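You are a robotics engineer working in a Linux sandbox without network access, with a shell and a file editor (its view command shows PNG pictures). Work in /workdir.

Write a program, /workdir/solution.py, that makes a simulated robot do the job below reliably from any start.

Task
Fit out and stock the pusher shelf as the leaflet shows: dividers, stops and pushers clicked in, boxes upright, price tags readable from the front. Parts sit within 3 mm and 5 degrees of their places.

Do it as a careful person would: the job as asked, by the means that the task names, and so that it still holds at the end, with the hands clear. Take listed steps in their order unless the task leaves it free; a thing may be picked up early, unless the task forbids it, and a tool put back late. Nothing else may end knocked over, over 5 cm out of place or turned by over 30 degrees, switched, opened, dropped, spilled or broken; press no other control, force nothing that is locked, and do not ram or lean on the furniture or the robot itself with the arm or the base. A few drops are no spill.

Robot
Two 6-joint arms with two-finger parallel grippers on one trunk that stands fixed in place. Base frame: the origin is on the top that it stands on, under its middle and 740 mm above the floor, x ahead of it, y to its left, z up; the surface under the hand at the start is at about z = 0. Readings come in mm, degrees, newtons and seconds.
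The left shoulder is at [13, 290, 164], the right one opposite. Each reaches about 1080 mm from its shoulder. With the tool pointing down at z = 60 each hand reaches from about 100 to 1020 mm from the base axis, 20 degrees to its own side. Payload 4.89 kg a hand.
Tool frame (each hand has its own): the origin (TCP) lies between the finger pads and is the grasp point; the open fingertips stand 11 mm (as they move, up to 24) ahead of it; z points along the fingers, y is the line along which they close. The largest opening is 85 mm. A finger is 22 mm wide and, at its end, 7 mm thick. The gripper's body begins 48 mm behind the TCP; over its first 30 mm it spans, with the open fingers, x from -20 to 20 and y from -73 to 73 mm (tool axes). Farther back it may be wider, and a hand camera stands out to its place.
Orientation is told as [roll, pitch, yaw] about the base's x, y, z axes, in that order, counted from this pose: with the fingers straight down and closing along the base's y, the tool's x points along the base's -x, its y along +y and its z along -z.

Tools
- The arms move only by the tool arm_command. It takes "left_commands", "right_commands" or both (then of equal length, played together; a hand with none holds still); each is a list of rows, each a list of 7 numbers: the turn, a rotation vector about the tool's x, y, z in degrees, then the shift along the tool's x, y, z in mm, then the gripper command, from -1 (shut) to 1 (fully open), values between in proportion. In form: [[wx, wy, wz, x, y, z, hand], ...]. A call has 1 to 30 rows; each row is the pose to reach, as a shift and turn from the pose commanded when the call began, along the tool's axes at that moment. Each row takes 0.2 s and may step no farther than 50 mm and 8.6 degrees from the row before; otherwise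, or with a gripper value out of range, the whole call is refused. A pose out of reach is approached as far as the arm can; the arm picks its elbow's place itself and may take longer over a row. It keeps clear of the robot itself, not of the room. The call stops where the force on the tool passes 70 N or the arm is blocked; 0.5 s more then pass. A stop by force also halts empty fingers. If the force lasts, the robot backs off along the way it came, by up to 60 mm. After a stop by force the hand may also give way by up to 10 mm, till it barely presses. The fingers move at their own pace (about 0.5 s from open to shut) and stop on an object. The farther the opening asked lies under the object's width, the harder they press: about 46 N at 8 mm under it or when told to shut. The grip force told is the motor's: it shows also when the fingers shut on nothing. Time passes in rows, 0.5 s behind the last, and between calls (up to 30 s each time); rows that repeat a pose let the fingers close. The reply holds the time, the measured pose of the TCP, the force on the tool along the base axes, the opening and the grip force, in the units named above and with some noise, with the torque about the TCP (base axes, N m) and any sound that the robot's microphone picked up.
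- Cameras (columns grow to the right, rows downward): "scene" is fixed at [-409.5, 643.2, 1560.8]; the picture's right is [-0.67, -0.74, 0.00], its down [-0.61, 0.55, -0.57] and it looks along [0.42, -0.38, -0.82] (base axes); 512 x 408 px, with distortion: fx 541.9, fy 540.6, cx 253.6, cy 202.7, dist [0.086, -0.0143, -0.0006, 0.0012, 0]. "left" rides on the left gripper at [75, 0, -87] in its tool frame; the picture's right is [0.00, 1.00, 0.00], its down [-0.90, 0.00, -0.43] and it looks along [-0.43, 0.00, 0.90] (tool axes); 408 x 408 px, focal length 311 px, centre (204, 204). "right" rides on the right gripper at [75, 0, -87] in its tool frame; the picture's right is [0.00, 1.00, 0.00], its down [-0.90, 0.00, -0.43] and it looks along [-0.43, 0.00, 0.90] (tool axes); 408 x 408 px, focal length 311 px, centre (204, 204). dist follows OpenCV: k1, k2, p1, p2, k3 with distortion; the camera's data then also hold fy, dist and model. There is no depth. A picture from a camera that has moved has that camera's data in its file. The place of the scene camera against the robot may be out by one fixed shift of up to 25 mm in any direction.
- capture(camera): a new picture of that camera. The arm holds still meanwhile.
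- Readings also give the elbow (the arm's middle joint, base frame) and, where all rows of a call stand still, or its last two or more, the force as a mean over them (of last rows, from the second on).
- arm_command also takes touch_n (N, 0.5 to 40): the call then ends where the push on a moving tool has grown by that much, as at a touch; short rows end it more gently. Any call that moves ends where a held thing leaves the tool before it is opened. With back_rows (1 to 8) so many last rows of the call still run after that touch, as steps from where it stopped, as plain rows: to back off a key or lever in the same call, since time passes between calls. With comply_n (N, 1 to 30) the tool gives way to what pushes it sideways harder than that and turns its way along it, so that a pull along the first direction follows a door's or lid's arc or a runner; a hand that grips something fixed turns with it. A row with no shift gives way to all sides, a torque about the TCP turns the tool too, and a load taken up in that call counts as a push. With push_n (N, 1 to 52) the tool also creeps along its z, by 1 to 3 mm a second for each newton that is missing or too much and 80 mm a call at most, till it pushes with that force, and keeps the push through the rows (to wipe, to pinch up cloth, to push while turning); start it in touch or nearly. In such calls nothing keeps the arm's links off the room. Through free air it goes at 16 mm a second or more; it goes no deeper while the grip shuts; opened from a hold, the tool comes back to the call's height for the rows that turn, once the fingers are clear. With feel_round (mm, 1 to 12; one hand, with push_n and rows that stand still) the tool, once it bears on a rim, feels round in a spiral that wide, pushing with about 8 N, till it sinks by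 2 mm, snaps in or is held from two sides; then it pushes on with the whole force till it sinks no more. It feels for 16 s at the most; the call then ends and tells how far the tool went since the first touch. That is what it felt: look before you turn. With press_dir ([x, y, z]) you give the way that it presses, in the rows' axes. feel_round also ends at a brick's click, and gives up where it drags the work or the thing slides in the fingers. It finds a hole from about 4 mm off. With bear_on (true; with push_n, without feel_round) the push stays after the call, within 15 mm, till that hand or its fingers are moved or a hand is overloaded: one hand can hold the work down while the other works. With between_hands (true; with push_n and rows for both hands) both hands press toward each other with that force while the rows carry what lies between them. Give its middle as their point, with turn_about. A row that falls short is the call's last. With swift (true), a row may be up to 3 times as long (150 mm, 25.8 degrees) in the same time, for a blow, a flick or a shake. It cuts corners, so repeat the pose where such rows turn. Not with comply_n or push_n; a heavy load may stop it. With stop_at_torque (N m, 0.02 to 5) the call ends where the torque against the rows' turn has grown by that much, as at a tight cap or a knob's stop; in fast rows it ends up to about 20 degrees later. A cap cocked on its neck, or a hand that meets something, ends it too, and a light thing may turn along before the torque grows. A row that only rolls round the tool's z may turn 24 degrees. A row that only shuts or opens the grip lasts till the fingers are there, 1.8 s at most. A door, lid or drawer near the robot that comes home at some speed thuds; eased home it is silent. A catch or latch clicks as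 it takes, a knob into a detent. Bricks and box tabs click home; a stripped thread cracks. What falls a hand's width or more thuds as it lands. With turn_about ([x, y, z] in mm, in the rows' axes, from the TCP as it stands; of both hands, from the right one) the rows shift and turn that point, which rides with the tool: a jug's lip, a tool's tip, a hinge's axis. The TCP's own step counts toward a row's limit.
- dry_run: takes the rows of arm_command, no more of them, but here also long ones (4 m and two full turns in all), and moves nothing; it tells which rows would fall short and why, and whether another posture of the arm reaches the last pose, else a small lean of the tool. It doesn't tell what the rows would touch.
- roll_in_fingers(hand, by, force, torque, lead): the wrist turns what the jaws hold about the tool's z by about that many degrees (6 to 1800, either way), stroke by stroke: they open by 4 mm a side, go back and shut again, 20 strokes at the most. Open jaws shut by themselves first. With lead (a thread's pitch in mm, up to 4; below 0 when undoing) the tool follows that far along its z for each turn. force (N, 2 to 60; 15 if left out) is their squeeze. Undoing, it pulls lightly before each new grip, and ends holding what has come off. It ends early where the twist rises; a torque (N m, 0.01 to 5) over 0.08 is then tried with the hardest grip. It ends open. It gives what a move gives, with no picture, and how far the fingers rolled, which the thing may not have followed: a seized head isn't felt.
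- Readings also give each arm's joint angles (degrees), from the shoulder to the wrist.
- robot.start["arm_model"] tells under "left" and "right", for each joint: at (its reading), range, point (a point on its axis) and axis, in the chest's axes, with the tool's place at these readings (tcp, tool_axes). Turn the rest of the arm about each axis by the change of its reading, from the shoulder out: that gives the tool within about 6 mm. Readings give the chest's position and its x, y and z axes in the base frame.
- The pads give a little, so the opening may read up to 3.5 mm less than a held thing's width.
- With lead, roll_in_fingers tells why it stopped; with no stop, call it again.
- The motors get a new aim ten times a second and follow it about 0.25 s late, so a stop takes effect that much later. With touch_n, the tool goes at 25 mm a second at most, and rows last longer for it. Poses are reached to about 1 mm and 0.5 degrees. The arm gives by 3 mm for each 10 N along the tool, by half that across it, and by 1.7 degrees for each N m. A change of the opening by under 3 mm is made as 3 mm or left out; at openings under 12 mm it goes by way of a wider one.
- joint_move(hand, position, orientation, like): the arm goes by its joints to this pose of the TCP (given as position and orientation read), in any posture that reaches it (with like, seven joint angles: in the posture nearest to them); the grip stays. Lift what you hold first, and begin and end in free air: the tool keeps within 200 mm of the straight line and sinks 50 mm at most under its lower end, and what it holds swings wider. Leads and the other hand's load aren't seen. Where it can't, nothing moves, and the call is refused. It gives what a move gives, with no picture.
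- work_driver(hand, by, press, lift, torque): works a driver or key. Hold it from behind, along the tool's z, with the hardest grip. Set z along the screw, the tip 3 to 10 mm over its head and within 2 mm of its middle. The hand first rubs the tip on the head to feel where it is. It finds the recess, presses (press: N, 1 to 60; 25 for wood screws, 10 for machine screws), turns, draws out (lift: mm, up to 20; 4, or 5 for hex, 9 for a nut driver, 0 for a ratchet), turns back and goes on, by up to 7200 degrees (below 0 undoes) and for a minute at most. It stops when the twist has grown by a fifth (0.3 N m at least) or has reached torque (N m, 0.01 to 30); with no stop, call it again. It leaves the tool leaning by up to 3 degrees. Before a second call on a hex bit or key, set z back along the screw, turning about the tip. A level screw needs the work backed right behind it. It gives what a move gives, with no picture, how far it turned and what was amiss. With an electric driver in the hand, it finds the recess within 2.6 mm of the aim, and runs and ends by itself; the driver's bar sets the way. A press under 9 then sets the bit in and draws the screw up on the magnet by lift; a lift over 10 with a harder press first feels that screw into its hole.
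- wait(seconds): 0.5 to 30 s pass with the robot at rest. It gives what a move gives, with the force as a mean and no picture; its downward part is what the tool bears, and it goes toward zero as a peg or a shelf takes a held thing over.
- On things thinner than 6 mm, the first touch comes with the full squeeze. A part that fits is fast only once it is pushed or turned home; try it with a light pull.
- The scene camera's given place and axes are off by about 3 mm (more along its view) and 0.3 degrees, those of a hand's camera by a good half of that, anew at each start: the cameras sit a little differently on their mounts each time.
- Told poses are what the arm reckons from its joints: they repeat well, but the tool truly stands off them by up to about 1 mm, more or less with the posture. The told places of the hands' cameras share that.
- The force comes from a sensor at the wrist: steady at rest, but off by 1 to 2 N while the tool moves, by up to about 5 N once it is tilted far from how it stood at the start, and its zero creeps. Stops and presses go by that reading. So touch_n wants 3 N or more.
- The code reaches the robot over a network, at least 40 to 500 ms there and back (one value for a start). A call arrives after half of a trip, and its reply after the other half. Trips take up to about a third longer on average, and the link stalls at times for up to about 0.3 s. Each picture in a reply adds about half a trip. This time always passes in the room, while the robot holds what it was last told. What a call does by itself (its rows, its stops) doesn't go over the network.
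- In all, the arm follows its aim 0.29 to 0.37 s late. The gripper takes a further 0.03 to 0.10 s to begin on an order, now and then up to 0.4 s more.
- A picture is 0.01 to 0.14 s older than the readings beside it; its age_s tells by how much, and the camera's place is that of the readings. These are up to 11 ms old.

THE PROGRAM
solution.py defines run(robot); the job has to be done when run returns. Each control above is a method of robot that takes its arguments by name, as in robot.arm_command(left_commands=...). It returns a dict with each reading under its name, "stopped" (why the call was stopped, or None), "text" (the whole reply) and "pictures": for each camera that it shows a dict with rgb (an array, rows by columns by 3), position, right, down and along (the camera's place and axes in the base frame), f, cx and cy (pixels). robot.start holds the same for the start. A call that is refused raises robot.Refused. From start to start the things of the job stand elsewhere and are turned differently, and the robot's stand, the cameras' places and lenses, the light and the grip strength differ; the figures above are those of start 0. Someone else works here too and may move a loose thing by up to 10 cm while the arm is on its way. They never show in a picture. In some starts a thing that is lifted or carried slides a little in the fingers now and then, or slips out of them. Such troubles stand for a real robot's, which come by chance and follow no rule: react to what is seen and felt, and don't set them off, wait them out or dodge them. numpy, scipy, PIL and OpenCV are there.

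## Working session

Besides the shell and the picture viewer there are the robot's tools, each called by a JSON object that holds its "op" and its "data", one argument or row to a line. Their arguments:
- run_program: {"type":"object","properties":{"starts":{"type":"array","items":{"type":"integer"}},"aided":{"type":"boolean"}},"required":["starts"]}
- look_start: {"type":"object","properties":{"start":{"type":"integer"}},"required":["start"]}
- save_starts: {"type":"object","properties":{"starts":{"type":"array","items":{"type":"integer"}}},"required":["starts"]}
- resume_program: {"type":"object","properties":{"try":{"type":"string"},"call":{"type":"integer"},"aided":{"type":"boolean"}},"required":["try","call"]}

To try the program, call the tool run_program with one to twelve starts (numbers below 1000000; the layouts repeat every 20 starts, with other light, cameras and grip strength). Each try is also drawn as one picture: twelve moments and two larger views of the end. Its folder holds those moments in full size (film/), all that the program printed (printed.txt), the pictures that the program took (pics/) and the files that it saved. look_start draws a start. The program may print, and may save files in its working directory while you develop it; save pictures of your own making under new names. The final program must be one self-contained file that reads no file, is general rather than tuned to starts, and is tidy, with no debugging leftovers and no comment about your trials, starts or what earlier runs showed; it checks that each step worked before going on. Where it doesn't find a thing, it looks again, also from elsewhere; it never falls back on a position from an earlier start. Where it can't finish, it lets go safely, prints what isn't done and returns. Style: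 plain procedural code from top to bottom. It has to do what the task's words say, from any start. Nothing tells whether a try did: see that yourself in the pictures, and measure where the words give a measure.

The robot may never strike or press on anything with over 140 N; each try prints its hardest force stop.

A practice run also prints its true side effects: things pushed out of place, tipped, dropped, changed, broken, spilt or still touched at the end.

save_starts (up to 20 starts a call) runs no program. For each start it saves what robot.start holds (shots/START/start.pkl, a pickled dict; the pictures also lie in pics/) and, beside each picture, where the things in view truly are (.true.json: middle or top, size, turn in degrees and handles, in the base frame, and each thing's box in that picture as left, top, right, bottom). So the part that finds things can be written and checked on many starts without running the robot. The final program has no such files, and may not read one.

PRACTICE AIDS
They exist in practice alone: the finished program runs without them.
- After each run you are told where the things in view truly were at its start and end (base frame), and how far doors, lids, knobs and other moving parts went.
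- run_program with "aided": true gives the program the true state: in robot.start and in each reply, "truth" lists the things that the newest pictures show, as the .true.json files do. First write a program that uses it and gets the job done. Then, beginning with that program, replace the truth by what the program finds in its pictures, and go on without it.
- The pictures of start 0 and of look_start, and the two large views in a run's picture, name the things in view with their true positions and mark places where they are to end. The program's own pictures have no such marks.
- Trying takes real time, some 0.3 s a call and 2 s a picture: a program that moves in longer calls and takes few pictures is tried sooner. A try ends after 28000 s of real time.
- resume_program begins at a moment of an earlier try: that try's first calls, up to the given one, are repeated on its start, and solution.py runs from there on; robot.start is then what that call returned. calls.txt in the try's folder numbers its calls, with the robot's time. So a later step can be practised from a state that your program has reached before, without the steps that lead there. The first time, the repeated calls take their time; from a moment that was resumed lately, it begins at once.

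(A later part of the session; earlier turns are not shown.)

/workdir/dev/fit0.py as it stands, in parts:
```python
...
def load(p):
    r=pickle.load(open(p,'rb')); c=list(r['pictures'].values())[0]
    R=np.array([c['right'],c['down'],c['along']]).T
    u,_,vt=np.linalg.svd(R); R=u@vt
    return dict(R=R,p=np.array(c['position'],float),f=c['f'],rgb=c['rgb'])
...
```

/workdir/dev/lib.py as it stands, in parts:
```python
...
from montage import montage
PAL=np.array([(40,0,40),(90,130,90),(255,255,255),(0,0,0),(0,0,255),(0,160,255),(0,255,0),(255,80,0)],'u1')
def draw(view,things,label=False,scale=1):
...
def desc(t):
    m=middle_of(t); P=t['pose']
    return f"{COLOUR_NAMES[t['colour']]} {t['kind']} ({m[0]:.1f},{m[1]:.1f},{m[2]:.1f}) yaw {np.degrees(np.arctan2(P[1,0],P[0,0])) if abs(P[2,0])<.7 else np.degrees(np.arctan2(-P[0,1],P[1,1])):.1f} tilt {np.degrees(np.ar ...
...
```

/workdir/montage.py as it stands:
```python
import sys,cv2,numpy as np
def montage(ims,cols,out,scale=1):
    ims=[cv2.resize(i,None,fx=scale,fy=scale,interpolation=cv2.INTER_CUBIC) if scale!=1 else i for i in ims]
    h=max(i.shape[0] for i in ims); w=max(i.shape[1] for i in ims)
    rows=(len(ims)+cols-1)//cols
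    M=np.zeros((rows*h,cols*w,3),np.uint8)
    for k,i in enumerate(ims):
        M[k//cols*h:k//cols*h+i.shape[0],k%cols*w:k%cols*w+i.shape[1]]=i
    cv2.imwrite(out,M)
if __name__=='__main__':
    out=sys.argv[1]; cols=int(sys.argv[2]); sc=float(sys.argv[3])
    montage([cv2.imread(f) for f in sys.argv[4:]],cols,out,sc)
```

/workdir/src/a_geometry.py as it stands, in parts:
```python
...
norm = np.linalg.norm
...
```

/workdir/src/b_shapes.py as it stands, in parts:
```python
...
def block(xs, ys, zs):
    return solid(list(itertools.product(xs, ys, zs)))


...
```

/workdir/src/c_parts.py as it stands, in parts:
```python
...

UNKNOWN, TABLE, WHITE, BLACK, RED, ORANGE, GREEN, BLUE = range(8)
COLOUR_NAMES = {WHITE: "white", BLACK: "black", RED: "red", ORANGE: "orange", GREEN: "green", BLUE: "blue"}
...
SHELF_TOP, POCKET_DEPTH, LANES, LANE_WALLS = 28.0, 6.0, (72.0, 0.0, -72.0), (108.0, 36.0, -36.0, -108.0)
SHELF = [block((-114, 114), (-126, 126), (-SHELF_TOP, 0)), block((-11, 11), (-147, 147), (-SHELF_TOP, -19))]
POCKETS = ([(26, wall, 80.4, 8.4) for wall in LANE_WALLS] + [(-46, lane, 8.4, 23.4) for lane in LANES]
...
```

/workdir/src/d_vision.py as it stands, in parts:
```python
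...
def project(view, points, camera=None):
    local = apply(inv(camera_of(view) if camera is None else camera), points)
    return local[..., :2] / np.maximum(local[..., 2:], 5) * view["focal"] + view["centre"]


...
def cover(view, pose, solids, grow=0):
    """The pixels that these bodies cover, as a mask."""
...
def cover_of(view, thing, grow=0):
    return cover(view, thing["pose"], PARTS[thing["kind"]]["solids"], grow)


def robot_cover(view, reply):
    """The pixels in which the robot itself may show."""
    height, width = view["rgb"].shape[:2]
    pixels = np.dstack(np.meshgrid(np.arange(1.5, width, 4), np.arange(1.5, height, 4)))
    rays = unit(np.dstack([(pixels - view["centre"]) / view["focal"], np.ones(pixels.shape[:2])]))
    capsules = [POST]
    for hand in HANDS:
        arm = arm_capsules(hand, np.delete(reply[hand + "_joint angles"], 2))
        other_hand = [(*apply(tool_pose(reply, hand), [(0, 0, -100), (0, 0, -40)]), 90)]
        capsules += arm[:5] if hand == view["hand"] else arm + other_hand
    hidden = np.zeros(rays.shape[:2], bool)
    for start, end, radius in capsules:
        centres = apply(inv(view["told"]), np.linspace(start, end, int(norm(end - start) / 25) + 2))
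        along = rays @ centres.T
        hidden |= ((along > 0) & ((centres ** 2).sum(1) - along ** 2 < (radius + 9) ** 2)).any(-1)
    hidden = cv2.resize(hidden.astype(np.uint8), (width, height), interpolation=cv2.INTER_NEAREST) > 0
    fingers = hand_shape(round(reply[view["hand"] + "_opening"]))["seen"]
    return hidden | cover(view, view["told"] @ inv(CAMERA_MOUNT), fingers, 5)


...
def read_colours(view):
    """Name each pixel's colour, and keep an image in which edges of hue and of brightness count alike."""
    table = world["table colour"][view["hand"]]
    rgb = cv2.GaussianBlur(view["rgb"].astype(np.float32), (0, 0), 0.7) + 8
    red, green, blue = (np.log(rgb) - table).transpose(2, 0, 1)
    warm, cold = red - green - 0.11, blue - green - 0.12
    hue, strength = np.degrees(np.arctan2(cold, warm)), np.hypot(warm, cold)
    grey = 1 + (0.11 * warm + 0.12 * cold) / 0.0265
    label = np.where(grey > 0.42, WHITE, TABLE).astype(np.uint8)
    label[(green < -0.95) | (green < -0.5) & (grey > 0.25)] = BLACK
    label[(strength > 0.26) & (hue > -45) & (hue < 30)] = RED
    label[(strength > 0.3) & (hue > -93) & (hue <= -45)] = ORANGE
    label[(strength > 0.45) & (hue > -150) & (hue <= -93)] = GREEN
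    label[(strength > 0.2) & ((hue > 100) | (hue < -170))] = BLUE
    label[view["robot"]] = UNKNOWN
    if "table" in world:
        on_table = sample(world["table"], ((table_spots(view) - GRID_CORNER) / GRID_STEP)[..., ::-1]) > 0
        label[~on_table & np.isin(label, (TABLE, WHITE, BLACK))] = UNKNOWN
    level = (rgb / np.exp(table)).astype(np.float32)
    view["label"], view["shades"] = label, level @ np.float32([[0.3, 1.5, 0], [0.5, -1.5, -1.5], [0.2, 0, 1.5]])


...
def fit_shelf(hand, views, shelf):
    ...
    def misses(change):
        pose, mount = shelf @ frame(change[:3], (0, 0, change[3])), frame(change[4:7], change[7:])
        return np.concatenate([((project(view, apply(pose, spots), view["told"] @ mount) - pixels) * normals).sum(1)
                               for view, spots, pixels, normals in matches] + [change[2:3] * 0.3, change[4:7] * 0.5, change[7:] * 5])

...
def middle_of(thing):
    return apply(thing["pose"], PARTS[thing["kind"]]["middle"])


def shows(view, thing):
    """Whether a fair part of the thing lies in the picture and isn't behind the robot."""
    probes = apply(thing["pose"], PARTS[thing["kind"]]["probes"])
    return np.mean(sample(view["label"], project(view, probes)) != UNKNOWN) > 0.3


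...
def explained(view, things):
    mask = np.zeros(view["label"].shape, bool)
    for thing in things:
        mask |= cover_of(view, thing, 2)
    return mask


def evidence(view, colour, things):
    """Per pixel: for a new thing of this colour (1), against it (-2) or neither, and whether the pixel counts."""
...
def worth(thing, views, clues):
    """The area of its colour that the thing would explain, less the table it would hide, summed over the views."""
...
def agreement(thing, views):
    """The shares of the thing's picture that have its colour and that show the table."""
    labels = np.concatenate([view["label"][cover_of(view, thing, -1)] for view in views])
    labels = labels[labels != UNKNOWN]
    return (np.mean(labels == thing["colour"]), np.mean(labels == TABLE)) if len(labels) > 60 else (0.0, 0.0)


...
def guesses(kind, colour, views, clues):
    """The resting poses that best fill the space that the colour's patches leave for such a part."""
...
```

View /workdir/view/a.png

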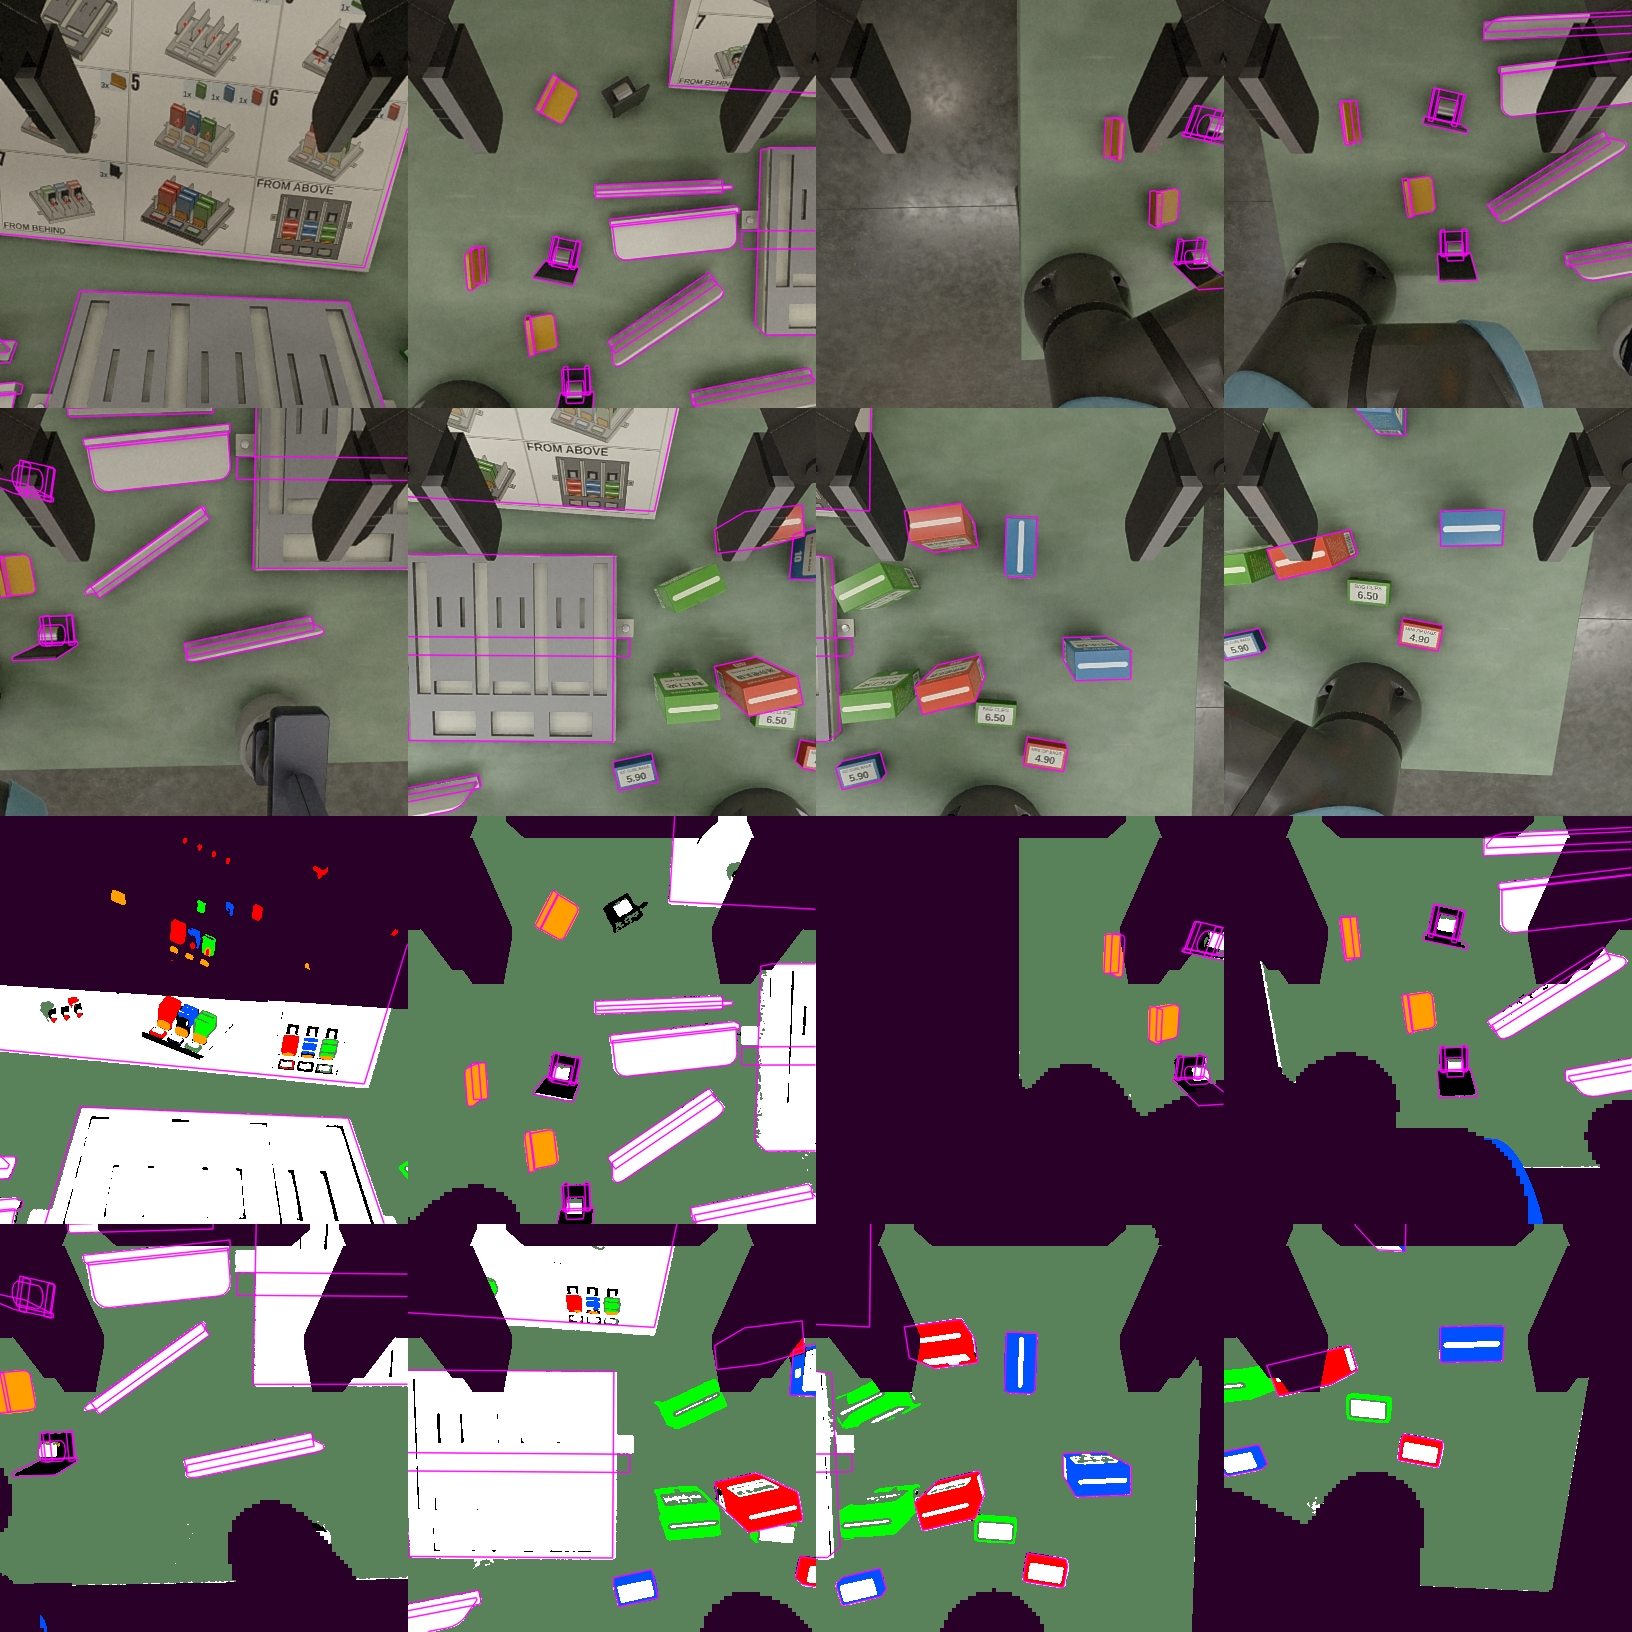

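```bash
cd /workdir; for s in 0 5; do (python3 dev/t8.py $s | grep -v '^   ' &) ; done; sleep 32;  for s in 9 15; do (python3 dev/t8.py $s | grep -v '^   ' &) ; done; sleep 32; for s in 16 17; do (python3 dev/t8.py $s | grep -v '^   ' &) ; done; sleep 32; python3 dev/t8.py 19 | grep -v '^   '
cat > dev/t9.py <<'E'
exec(open('/workdir/dev/lib.py').read())
ims=[]
for s in (0,5,7,9,15,16,17,19):
    W,V=pickle.load(open(f'data/w{s}.pkl','rb')); world.clear(); world.update(W); H=np.zeros((3,360,400))
    for v in V:
        rgb = cv2.GaussianBlur(v["rgb"].astype(np.float32), (0, 0), 0.7) + 8
        r,g,b=(np.log(rgb)-world['table colour'][v['hand']]).transpose(2,0,1); grey=((r-g)*.11+(b-g)*.12)/.0265
        ok=v['label']!=UNKNOWN; allm=explained(v,world['things'])|cover(v,world['shelf']['left'],SHELF,14)|cover(v,world['leaflet'],LEAFLET,8)
        for t in world['things']:
            if t['kind'] not in('pusher','divider') or not shows(v,t): continue
            o=explained(v,[x for x in world['things'] if x is not t])
            m=cover_of(v,t,-1)&ok&~o
            if t['kind']=='pusher': m&=~cover(v,t['pose'],PARTS['pusher']['solids'][-1:],2)
            for k,mm in((2 if t['kind']=='pusher' else 0,m),(1,cover_of(v,t,8)&ok&~allm)):
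                np.add.at(H[k],((100-g[mm]*120).astype(int).clip(0,359),(grey[mm]*120+140).astype(int).clip(0,399)),1)
    im=(np.clip(np.log1p(H)/2.2,0,1)*255).astype('u1').transpose(1,2,0).copy(); im[100::60,::3]=255; im[::3,20::60]=255; ims.append(im)
montage(ims,4,'view/a.png',1.2)
E
python3 dev/t9.py
```

```text
start 0 shelf [324. -48.  28.] 0.0 leaflet [620. -24.   0.] 6.000000000000002 [4, 7, 6] 4.8
left [323.6  -48.04  26.37] 0.01 0.85 [-1.82 -1.13 -0.72] [0.09 0.35 0.17] 4.9
right [321.83 -47.91  26.81] -0.09 0.9 [ 0.59 -1.26 -1.2 ] [0.26 0.05 0.07] 5.0
13 18.8
start 5 shelf [324.   4.  28.] 0.0 leaflet [592. -40.   0.] 12.000000000000002 [4, 7, 6] 4.0
left [322.87   3.3   28.94] -0.08 0.9 [-0.59  0.16 -3.93] [ 0.05 -0.03  0.26] 4.1
right [323.21   1.64  26.01] -0.08 0.91 [ 0.62 -1.73 -0.12] [-0.    0.07  0.08] 4.3
15 19.2
start 9 shelf [320.  52.  28.] 0.0 leaflet [616. 156.   0.] 3.0000000000000004 [4, 7, 6] 5.6
left [322.8   52.99  27.69] 0.03 0.86 [ 0.38 -0.79  1.17] [-0.07 -0.05 -0.11] 5.8
right [322.42  51.66  26.77] -0.12 0.89 [ 0.34 -0.26 -3.46] [-0.12 -0.23 -0.03] 5.9
14 22.4
start 15 shelf [324. -48.  28.] 0.0 leaflet [576.   4.   0.] 0.0 [4, 7, 6] 5.4
left [323.03 -48.74  27.77] 0.05 0.9 [-0.02 -0.57  6.66] [0.   0.13 0.04] 5.6
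right [323.3  -48.06  25.68] 0.03 0.82 [ 0.56 -1.17  0.54] [-0.   -0.14 -0.17] 5.8
16 24.0
start 17 shelf [324. -48.  28.] 0.0 leaflet [ 580. -100.    0.] 3.0000000000000004 [4, 7, 6] 4.2
left [323.14 -48.57  27.03] 0.09 0.86 [-0.89 -1.15 -1.6 ] [ 0.25  0.04 -0.27] 4.4
right [321.88 -48.01  27.77] 0.02 0.88 [ 0.39 -0.13 -1.75] [-0.01 -0.01 -0.08] 4.5
16 20.2
start 16 shelf [320.  48.  28.] 1.5 leaflet [592. 172.   0.] -7.499999999999999 [4, 7, 6] 4.0
left [322.69  52.12  27.47] 0.13 0.91 [ 0.64 -1.81  4.11] [ 0.18  0.01 -0.27] 4.2
right [322.75  51.2   27.91] -0.01 0.92 [ 1.55  0.88 -4.4 ] [-0.1   0.04  0.17] 4.3
16 20.3
start 19 shelf [324. -48.  28.] 0.0 leaflet [ 568. -124.    0.] -4.500000000000001 [4, 7, 6] 3.8
left [323.34 -47.33  26.96] 0.12 0.92 [-0.36  0.1  -0.47] [ 0.26 -0.04 -0.06] 3.9
right [322.9  -48.31  26.58] -0.07 0.9 [-0.08 -1.61 -5.07] [0.02 0.06 0.37] 4.1
16 19.8
```

View /workdir/view/a.png

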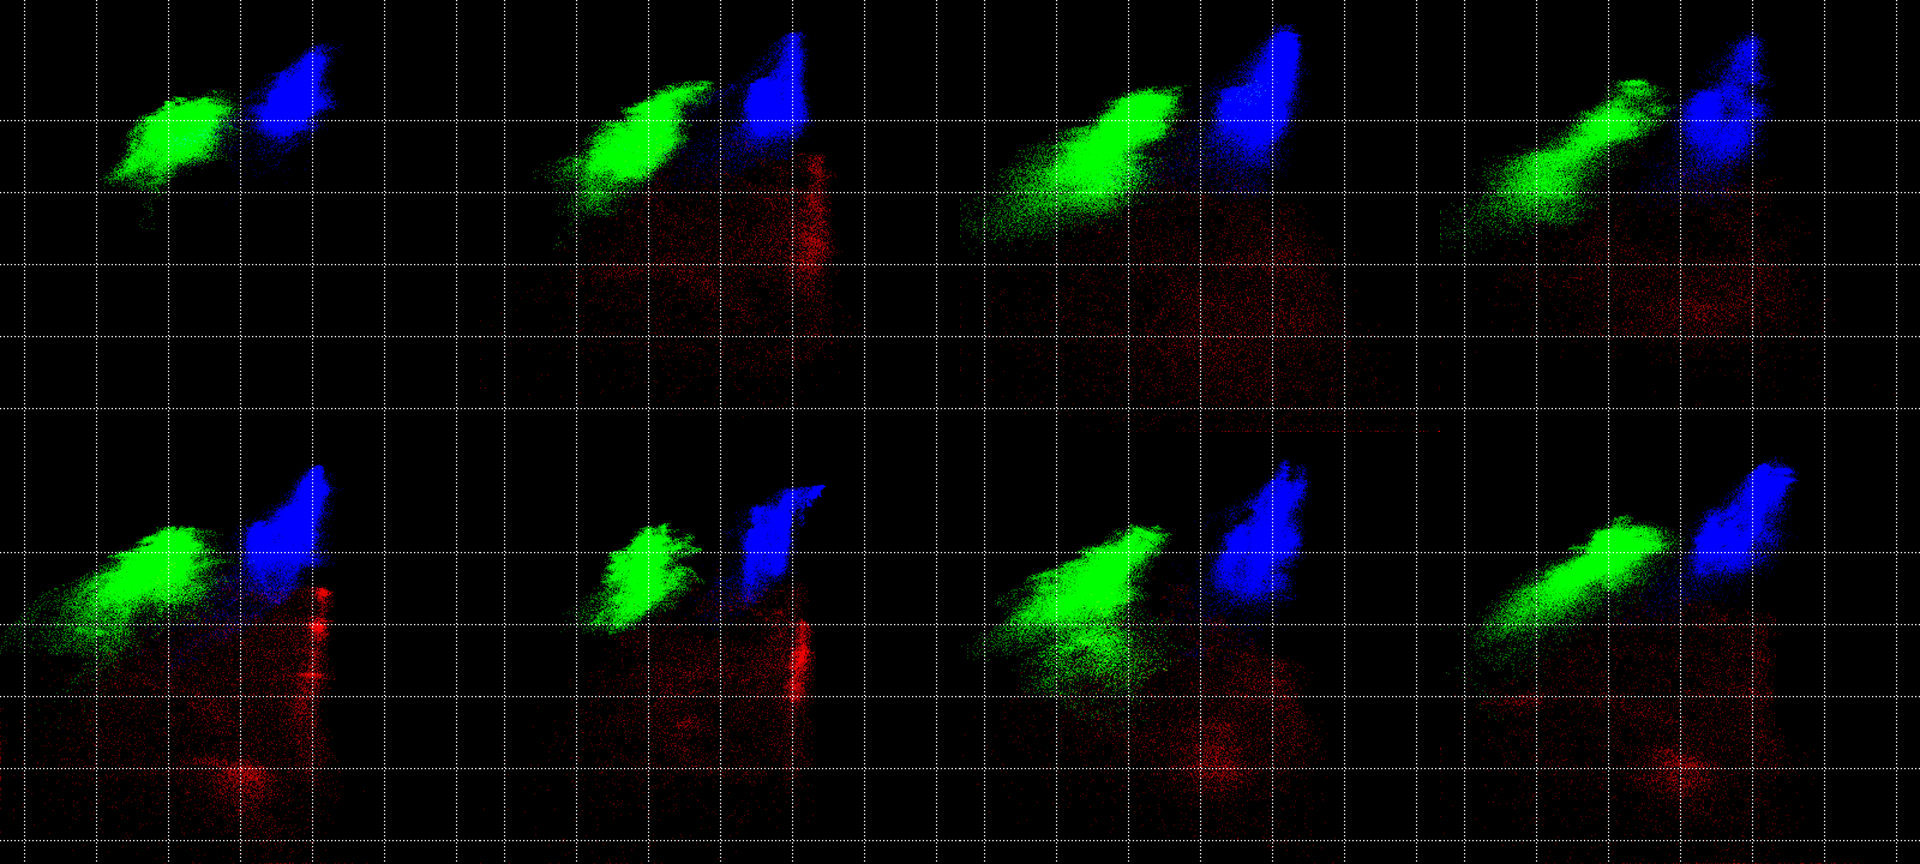

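```bash
cd /workdir; python3 - <<'E'
import re
p='src/d_vision.py'; s=open(p).read()
s=s.replace('''    label = np.where(grey > 0.42, WHITE, TABLE).astype(np.uint8)
    label[(green < -0.95) | (green < -0.5) & (grey > 0.25)] = BLACK
''','''    label = np.where(grey > 0.42 + 0.4 * np.clip(green, -0.3, 0.3), WHITE, TABLE).astype(np.uint8)
    label[green < 0.37 * np.clip(grey, -1, 0.9) - 0.65] = BLACK
''')
s=s.replace('''    label[view["robot"]] = UNKNOWN
''','''    bare = cv2.morphologyEx(np.uint8((label == TABLE) & (strength < 0.33)), cv2.MORPH_OPEN, np.ones((5, 5), np.uint8))
    label[(label == TABLE) & (bare == 0)] = MIXED
    label[view["robot"]] = UNKNOWN
''')
s=s.replace('''label[~on_table & np.isin(label, (TABLE, WHITE, BLACK))] = UNKNOWN''','''label[~on_table & np.isin(label, (TABLE, WHITE, BLACK, MIXED))] = UNKNOWN''')
s=s.replace("[change[2:3] * 0.3, change[4:7] * 0.5, change[7:] * 5]","[change[2:3] * 6, change[4:7] * (0.5, 0.5, 0.1), change[7:] * 5]")
s=s.replace("(radius + 9) ** 2","(radius + 12) ** 2")
open(p,'w').write(s)
p='src/c_parts.py'; s=open(p).read()
s=s.replace("UNKNOWN, TABLE, WHITE, BLACK, RED, ORANGE, GREEN, BLUE = range(8)","UNKNOWN, TABLE, WHITE, BLACK, RED, ORANGE, GREEN, BLUE, MIXED = range(9)")
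s=s.replace("block((-11, 11), (-147, 147), (-SHELF_TOP, -19))","block((12, 35), (-148, 148), (-SHELF_TOP, -19))")
open(p,'w').write(s)
p='dev/lib.py'; s=open(p).read()
s=s.replace("(255,80,0)]","(255,80,0),(130,130,130)]")
open(p,'w').write(s)
E
cat > dev/all8.sh <<'E'
cd /workdir; export OMP_NUM_THREADS=1 OPENBLAS_NUM_THREADS=1
python3 dev/t8.py 0 7 15 17 > /tmp/o1 & python3 dev/t8.py 5 9 16 19 > /tmp/o2; wait; cat /tmp/o1 /tmp/o2 > /tmp/o
E
bash dev/all8.sh; grep -v '^   ' /tmp/o | grep -v '^start'; awk '/^   /' /tmp/o | grep -E 's0\.[0-6]' 
```

```text
left [323.41 -48.16  27.99] -0.07 0.83 [-1.42 -0.47 -2.53] [0.14 0.29 0.26] 4.2
right [321.86 -47.84  27.98] -0.01 0.89 [ 0.23 -0.87 -2.44] [ 0.28  0.1  -0.  ] 4.4
15 17.2
left [323.94 -97.44  27.98] 0.03 0.86 [ 0.52 -1.16  1.29] [ 0.07 -0.17  0.07] 3.9
right [322.56 -98.4   27.98] 0.04 0.93 [-1.52 -0.98 -0.43] [ 0.02  0.08 -0.18] 4.1
17 20.2
left [323.   -48.75  27.99] 0.03 0.9 [ 0.09 -0.48  6.45] [0.01 0.11 0.05] 3.8
right [323.4  -47.92  27.72] 0.15 0.8 [-0.06 -0.43 -1.57] [ 0.04 -0.04 -0.28] 4.0
17 20.5
left [323.03 -48.65  27.99] 0.04 0.85 [-0.73 -0.72 -2.72] [ 0.29  0.02 -0.22] 3.7
right [321.89 -48.    28.  ] 0.04 0.88 [ 0.31 -0.05 -1.98] [-0.   0.  -0.1] 3.8
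19 18.1
left [322.9    3.37  28.03] -0.02 0.89 [-0.9  -0.14 -2.98] [0.03 0.01 0.2 ] 4.1
right [323.11   1.78  27.96] 0.01 0.92 [ 0.12 -0.87 -2.23] [ 0.07  0.15 -0.02] 4.3
17 19.0
left [322.8   52.98  27.99] 0.02 0.86 [ 0.51 -0.69  0.84] [-0.07 -0.06 -0.09] 3.6
right [322.3   51.74  27.98] -0.05 0.88 [ 0.06  0.26 -4.74] [-0.07 -0.18 -0.1 ] 3.7
19 19.4
left [322.7   52.1   27.99] 0.09 0.91 [ 0.79 -1.64  3.57] [ 0.19 -0.01 -0.23] 3.6
right [322.74  51.22  28.  ] -0.02 0.92 [ 1.62  0.96 -4.57] [-0.09  0.03  0.17] 3.9
19 19.9
left [323.21 -47.4   27.99] 0.07 0.92 [-0.19  0.54 -1.67] [ 0.3  -0.06 -0.01] 3.7
right [322.99 -48.21  27.95] 0.0 0.89 [-0.45 -1.04 -6.48] [0.06 0.12 0.29] 3.8
19 18.0
   green box (285.5,-238.9,45.0) yaw 41.5 tilt 0 n314 s0.67 [0.63 0.03] (array([-0.5,  0.1,  0. ]), -49.0, 0)
   green box (413.6,-228.3,45.0) yaw -175.8 tilt 0 n226 s0.65 [0.63 0.08] (array([-0.4, -0.3,  0. ]), -86.0, 0)
   white divider (201.8,207.0,27.0) yaw -94.9 tilt 0 n454 s0.64 [0.99 0.01] (array([-0.2,  0. ,  0. ]), -5.0, 0)
   white divider (303.8,219.6,27.0) yaw -94.1 tilt 0 n521 s0.65 [1. 0.] (array([ 0.8, -0.4,  0. ]), -4.0, 0)
   white divider (125.8,33.9,27.0) yaw -78.2 tilt 0 n537 s0.69 [0.96 0.01] (array([-0.2, -0.1,  0. ]), 12.0, 0)
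   blue box (395.0,-387.3,45.0) yaw 176.2 tilt 0 n206 s0.66 [0.74 0.  ] (array([ 1. , -0.3,  0. ]), -94.0, 0)
   green box (375.0,-231.6,45.0) yaw 51.6 tilt 0 n276 s0.56 [0.63 0.01] (array([-0. , -0.6,  0. ]), -37.0, 0)
   black pusher (253.2,329.5,33.0) yaw 31.9 tilt 0 n280 s0.68 [0.82 0.01] (array([ 0.2, -0.5,  0. ]), -60.0, 0)
   blue box (393.5,-413.2,45.0) yaw -169.6 tilt 0 n189 s0.66 [0.72 0.01] (array([-1.5,  0.8,  0. ]), -79.0, 0)
   green box (383.1,-248.0,45.0) yaw -7.2 tilt 0 n288 s0.69 [0.66 0.03] (array([-0.9, -1. ,  0. ]), -97.0, 0)
   green box (312.2,-235.4,45.0) yaw 15.4 tilt 0 n297 s0.67 [0.7  0.06] (array([-0.8,  0.6,  0. ]), -74.0, 0)
   black pusher (221.3,342.6,33.0) yaw 16.4 tilt 0 n297 s0.67 [0.84 0.02] (array([-0.7,  0.6,  0. ]), -74.0, 0)
   black pusher (317.4,340.0,33.0) yaw -0.6 tilt 0 n232 s0.68 [0.79 0.02] (array([0.4, 0. , 0. ]), -92.0, 0)
   green box (366.8,-195.9,45.0) yaw -6.9 tilt 0 n323 s0.58 [0.58 0.09] (array([-0.2,  0.1,  0. ]), -98.0, 0)
   green box (300.7,-209.3,45.0) yaw 26.8 tilt 0 n324 s0.64 [0.64 0.03] (array([ 0.7, -0.3,  0. ]), -63.0, 0)
   white divider (134.2,203.8,27.0) yaw 83.6 tilt 0 n459 s0.63 [1. 0.] (array([-0.8,  0.8,  0. ]), -6.0, 0)
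   blue box (374.6,-257.7,45.0) yaw -15.9 tilt 0 n257 s0.58 [0.71 0.  ] (array([-0.4, -0.7,  0. ]), -107.0, 0)
   green box (276.1,-148.8,45.0) yaw -8.7 tilt 0 n430 s0.59 [0.74 0.09] (array([-0.9,  0.2,  0. ]), -98.0, 0)
   green box (493.7,-126.8,45.0) yaw 150.1 tilt 0 n261 s0.65 [0.48 0.01] (array([-0.3,  0.2,  0. ]), -120.0, 0)
   red box (311.0,-246.5,45.0) yaw 84.6 tilt 0 n277 s0.67 [0.54 0.  ] (array([-0. , -0.5, -0. ]), 175.0, 0)
   blue box (455.9,-333.3,45.0) yaw 177.4 tilt 0 n66 s0.59 [0.71 0.01] (array([-1.1, -0.3,  0. ]), -92.0, 0)
   green box (411.2,-261.3,45.0) yaw 7.6 tilt 0 n167 s0.64 [0.66 0.1 ] (array([ 0.2, -1.3,  0. ]), -82.0, 0)
   white divider (456.4,203.1,27.0) yaw -102.7 tilt 0 n220 s0.66 [0.99 0.01] (array([0.4, 0.1, 0. ]), -13.0, 0)
```

```bash
cd /workdir; cat > dev/t10.py <<'E'
exec(open('/workdir/dev/lib.py').read())
ims=[]
for s in (0,5,7,15):
    W,V=pickle.load(open(f'data/w{s}.pkl','rb')); world.clear(); world.update(W); things=world['things']
    for kind,colour,count in STOCK:
        if sum((t["kind"], t["colour"]) == (kind, colour) for t in things) < count:
            clues = [evidence(view, colour, things) for view in V]
            rough = sorted(guesses(kind, colour, V, clues), key=lambda guess: -worth(guess, V, clues))
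            F=sorted([fit(g,V) for g in rough[:8]],key=lambda t:-worth(t,V,clues))
            for t in F[:2]: print(s,desc(t),round(worth(t,V,clues)),np.round(agreement(t,V),2))
            if F:
              t=F[0]
              for v in sorted([v for v in V if shows(v,t)],key=lambda v:norm(project(v,middle_of(t))-204))[:2]:
                c=(407-project(v,middle_of(t))).astype(int).clip(50,357)*3
                for l in (0,1): ims.append(draw(v,[t],l,3)[c[1]-120:c[1]+120,c[0]-120:c[0]+120])
montage(ims,8,'view/a.png')
E
python3 dev/t10.py
```

```text
0 black pusher (263.3,347.9,20.1) yaw 79.8 tilt 90 n48 s0.15 5297 [0.78 0.08]
0 black pusher (256.3,347.2,4.7) yaw -17.3 tilt 121 n62 s0.18 4718 [0.73 0.17]
0 white divider (420.7,188.8,27.0) yaw -103.8 tilt 0 n308 s0.54 21291 [0.99 0.01]
0 white divider (425.4,208.3,27.0) yaw 76.2 tilt 0 n135 s0.41 17710 [0.97 0.03]
5 blue box (439.4,-410.8,45.0) yaw -175.9 tilt 0 n60 s0.39 3352 [0.76 0.03]
5 blue box (442.2,-410.5,45.0) yaw 12.3 tilt 0 n65 s0.44 2411 [0.7 0.1]
5 blue tag (443.2,-413.9,8.0) yaw -179.9 tilt 0 n34 s0.42 2204 [0.81 0.01]
5 blue tag (442.3,-426.4,26.0) yaw -8.0 tilt 90 n34 s0.35 2100 [0.84 0.  ]
7 green box (399.8,-304.2,45.0) yaw -156.1 tilt 0 n95 s0.51 4049 [0.65 0.05]
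7 green box (402.7,-311.6,45.0) yaw 21.8 tilt 0 n41 s0.23 3088 [0.63 0.07]
7 green tag (398.6,-305.9,8.0) yaw 20.2 tilt 0 n25 s0.20 2408 [0.61 0.03]
7 green tag (403.1,-303.9,15.0) yaw -154.3 tilt 90 n50 s0.50 2240 [0.86 0.  ]
15 green box (287.0,-252.8,45.0) yaw -23.4 tilt 0 n247 s0.54 10203 [0.61 0.04]
15 green box (291.2,-250.6,45.0) yaw 8.7 tilt 0 n71 s0.17 3552 [0.52 0.13]
15 green tag (286.6,-253.8,8.0) yaw -23.3 tilt 0 n90 s0.30 6524 [0.53 0.05]
15 green tag (287.3,-252.9,15.0) yaw -42.9 tilt 90 n69 s0.25 5676 [0.56 0.04]
```

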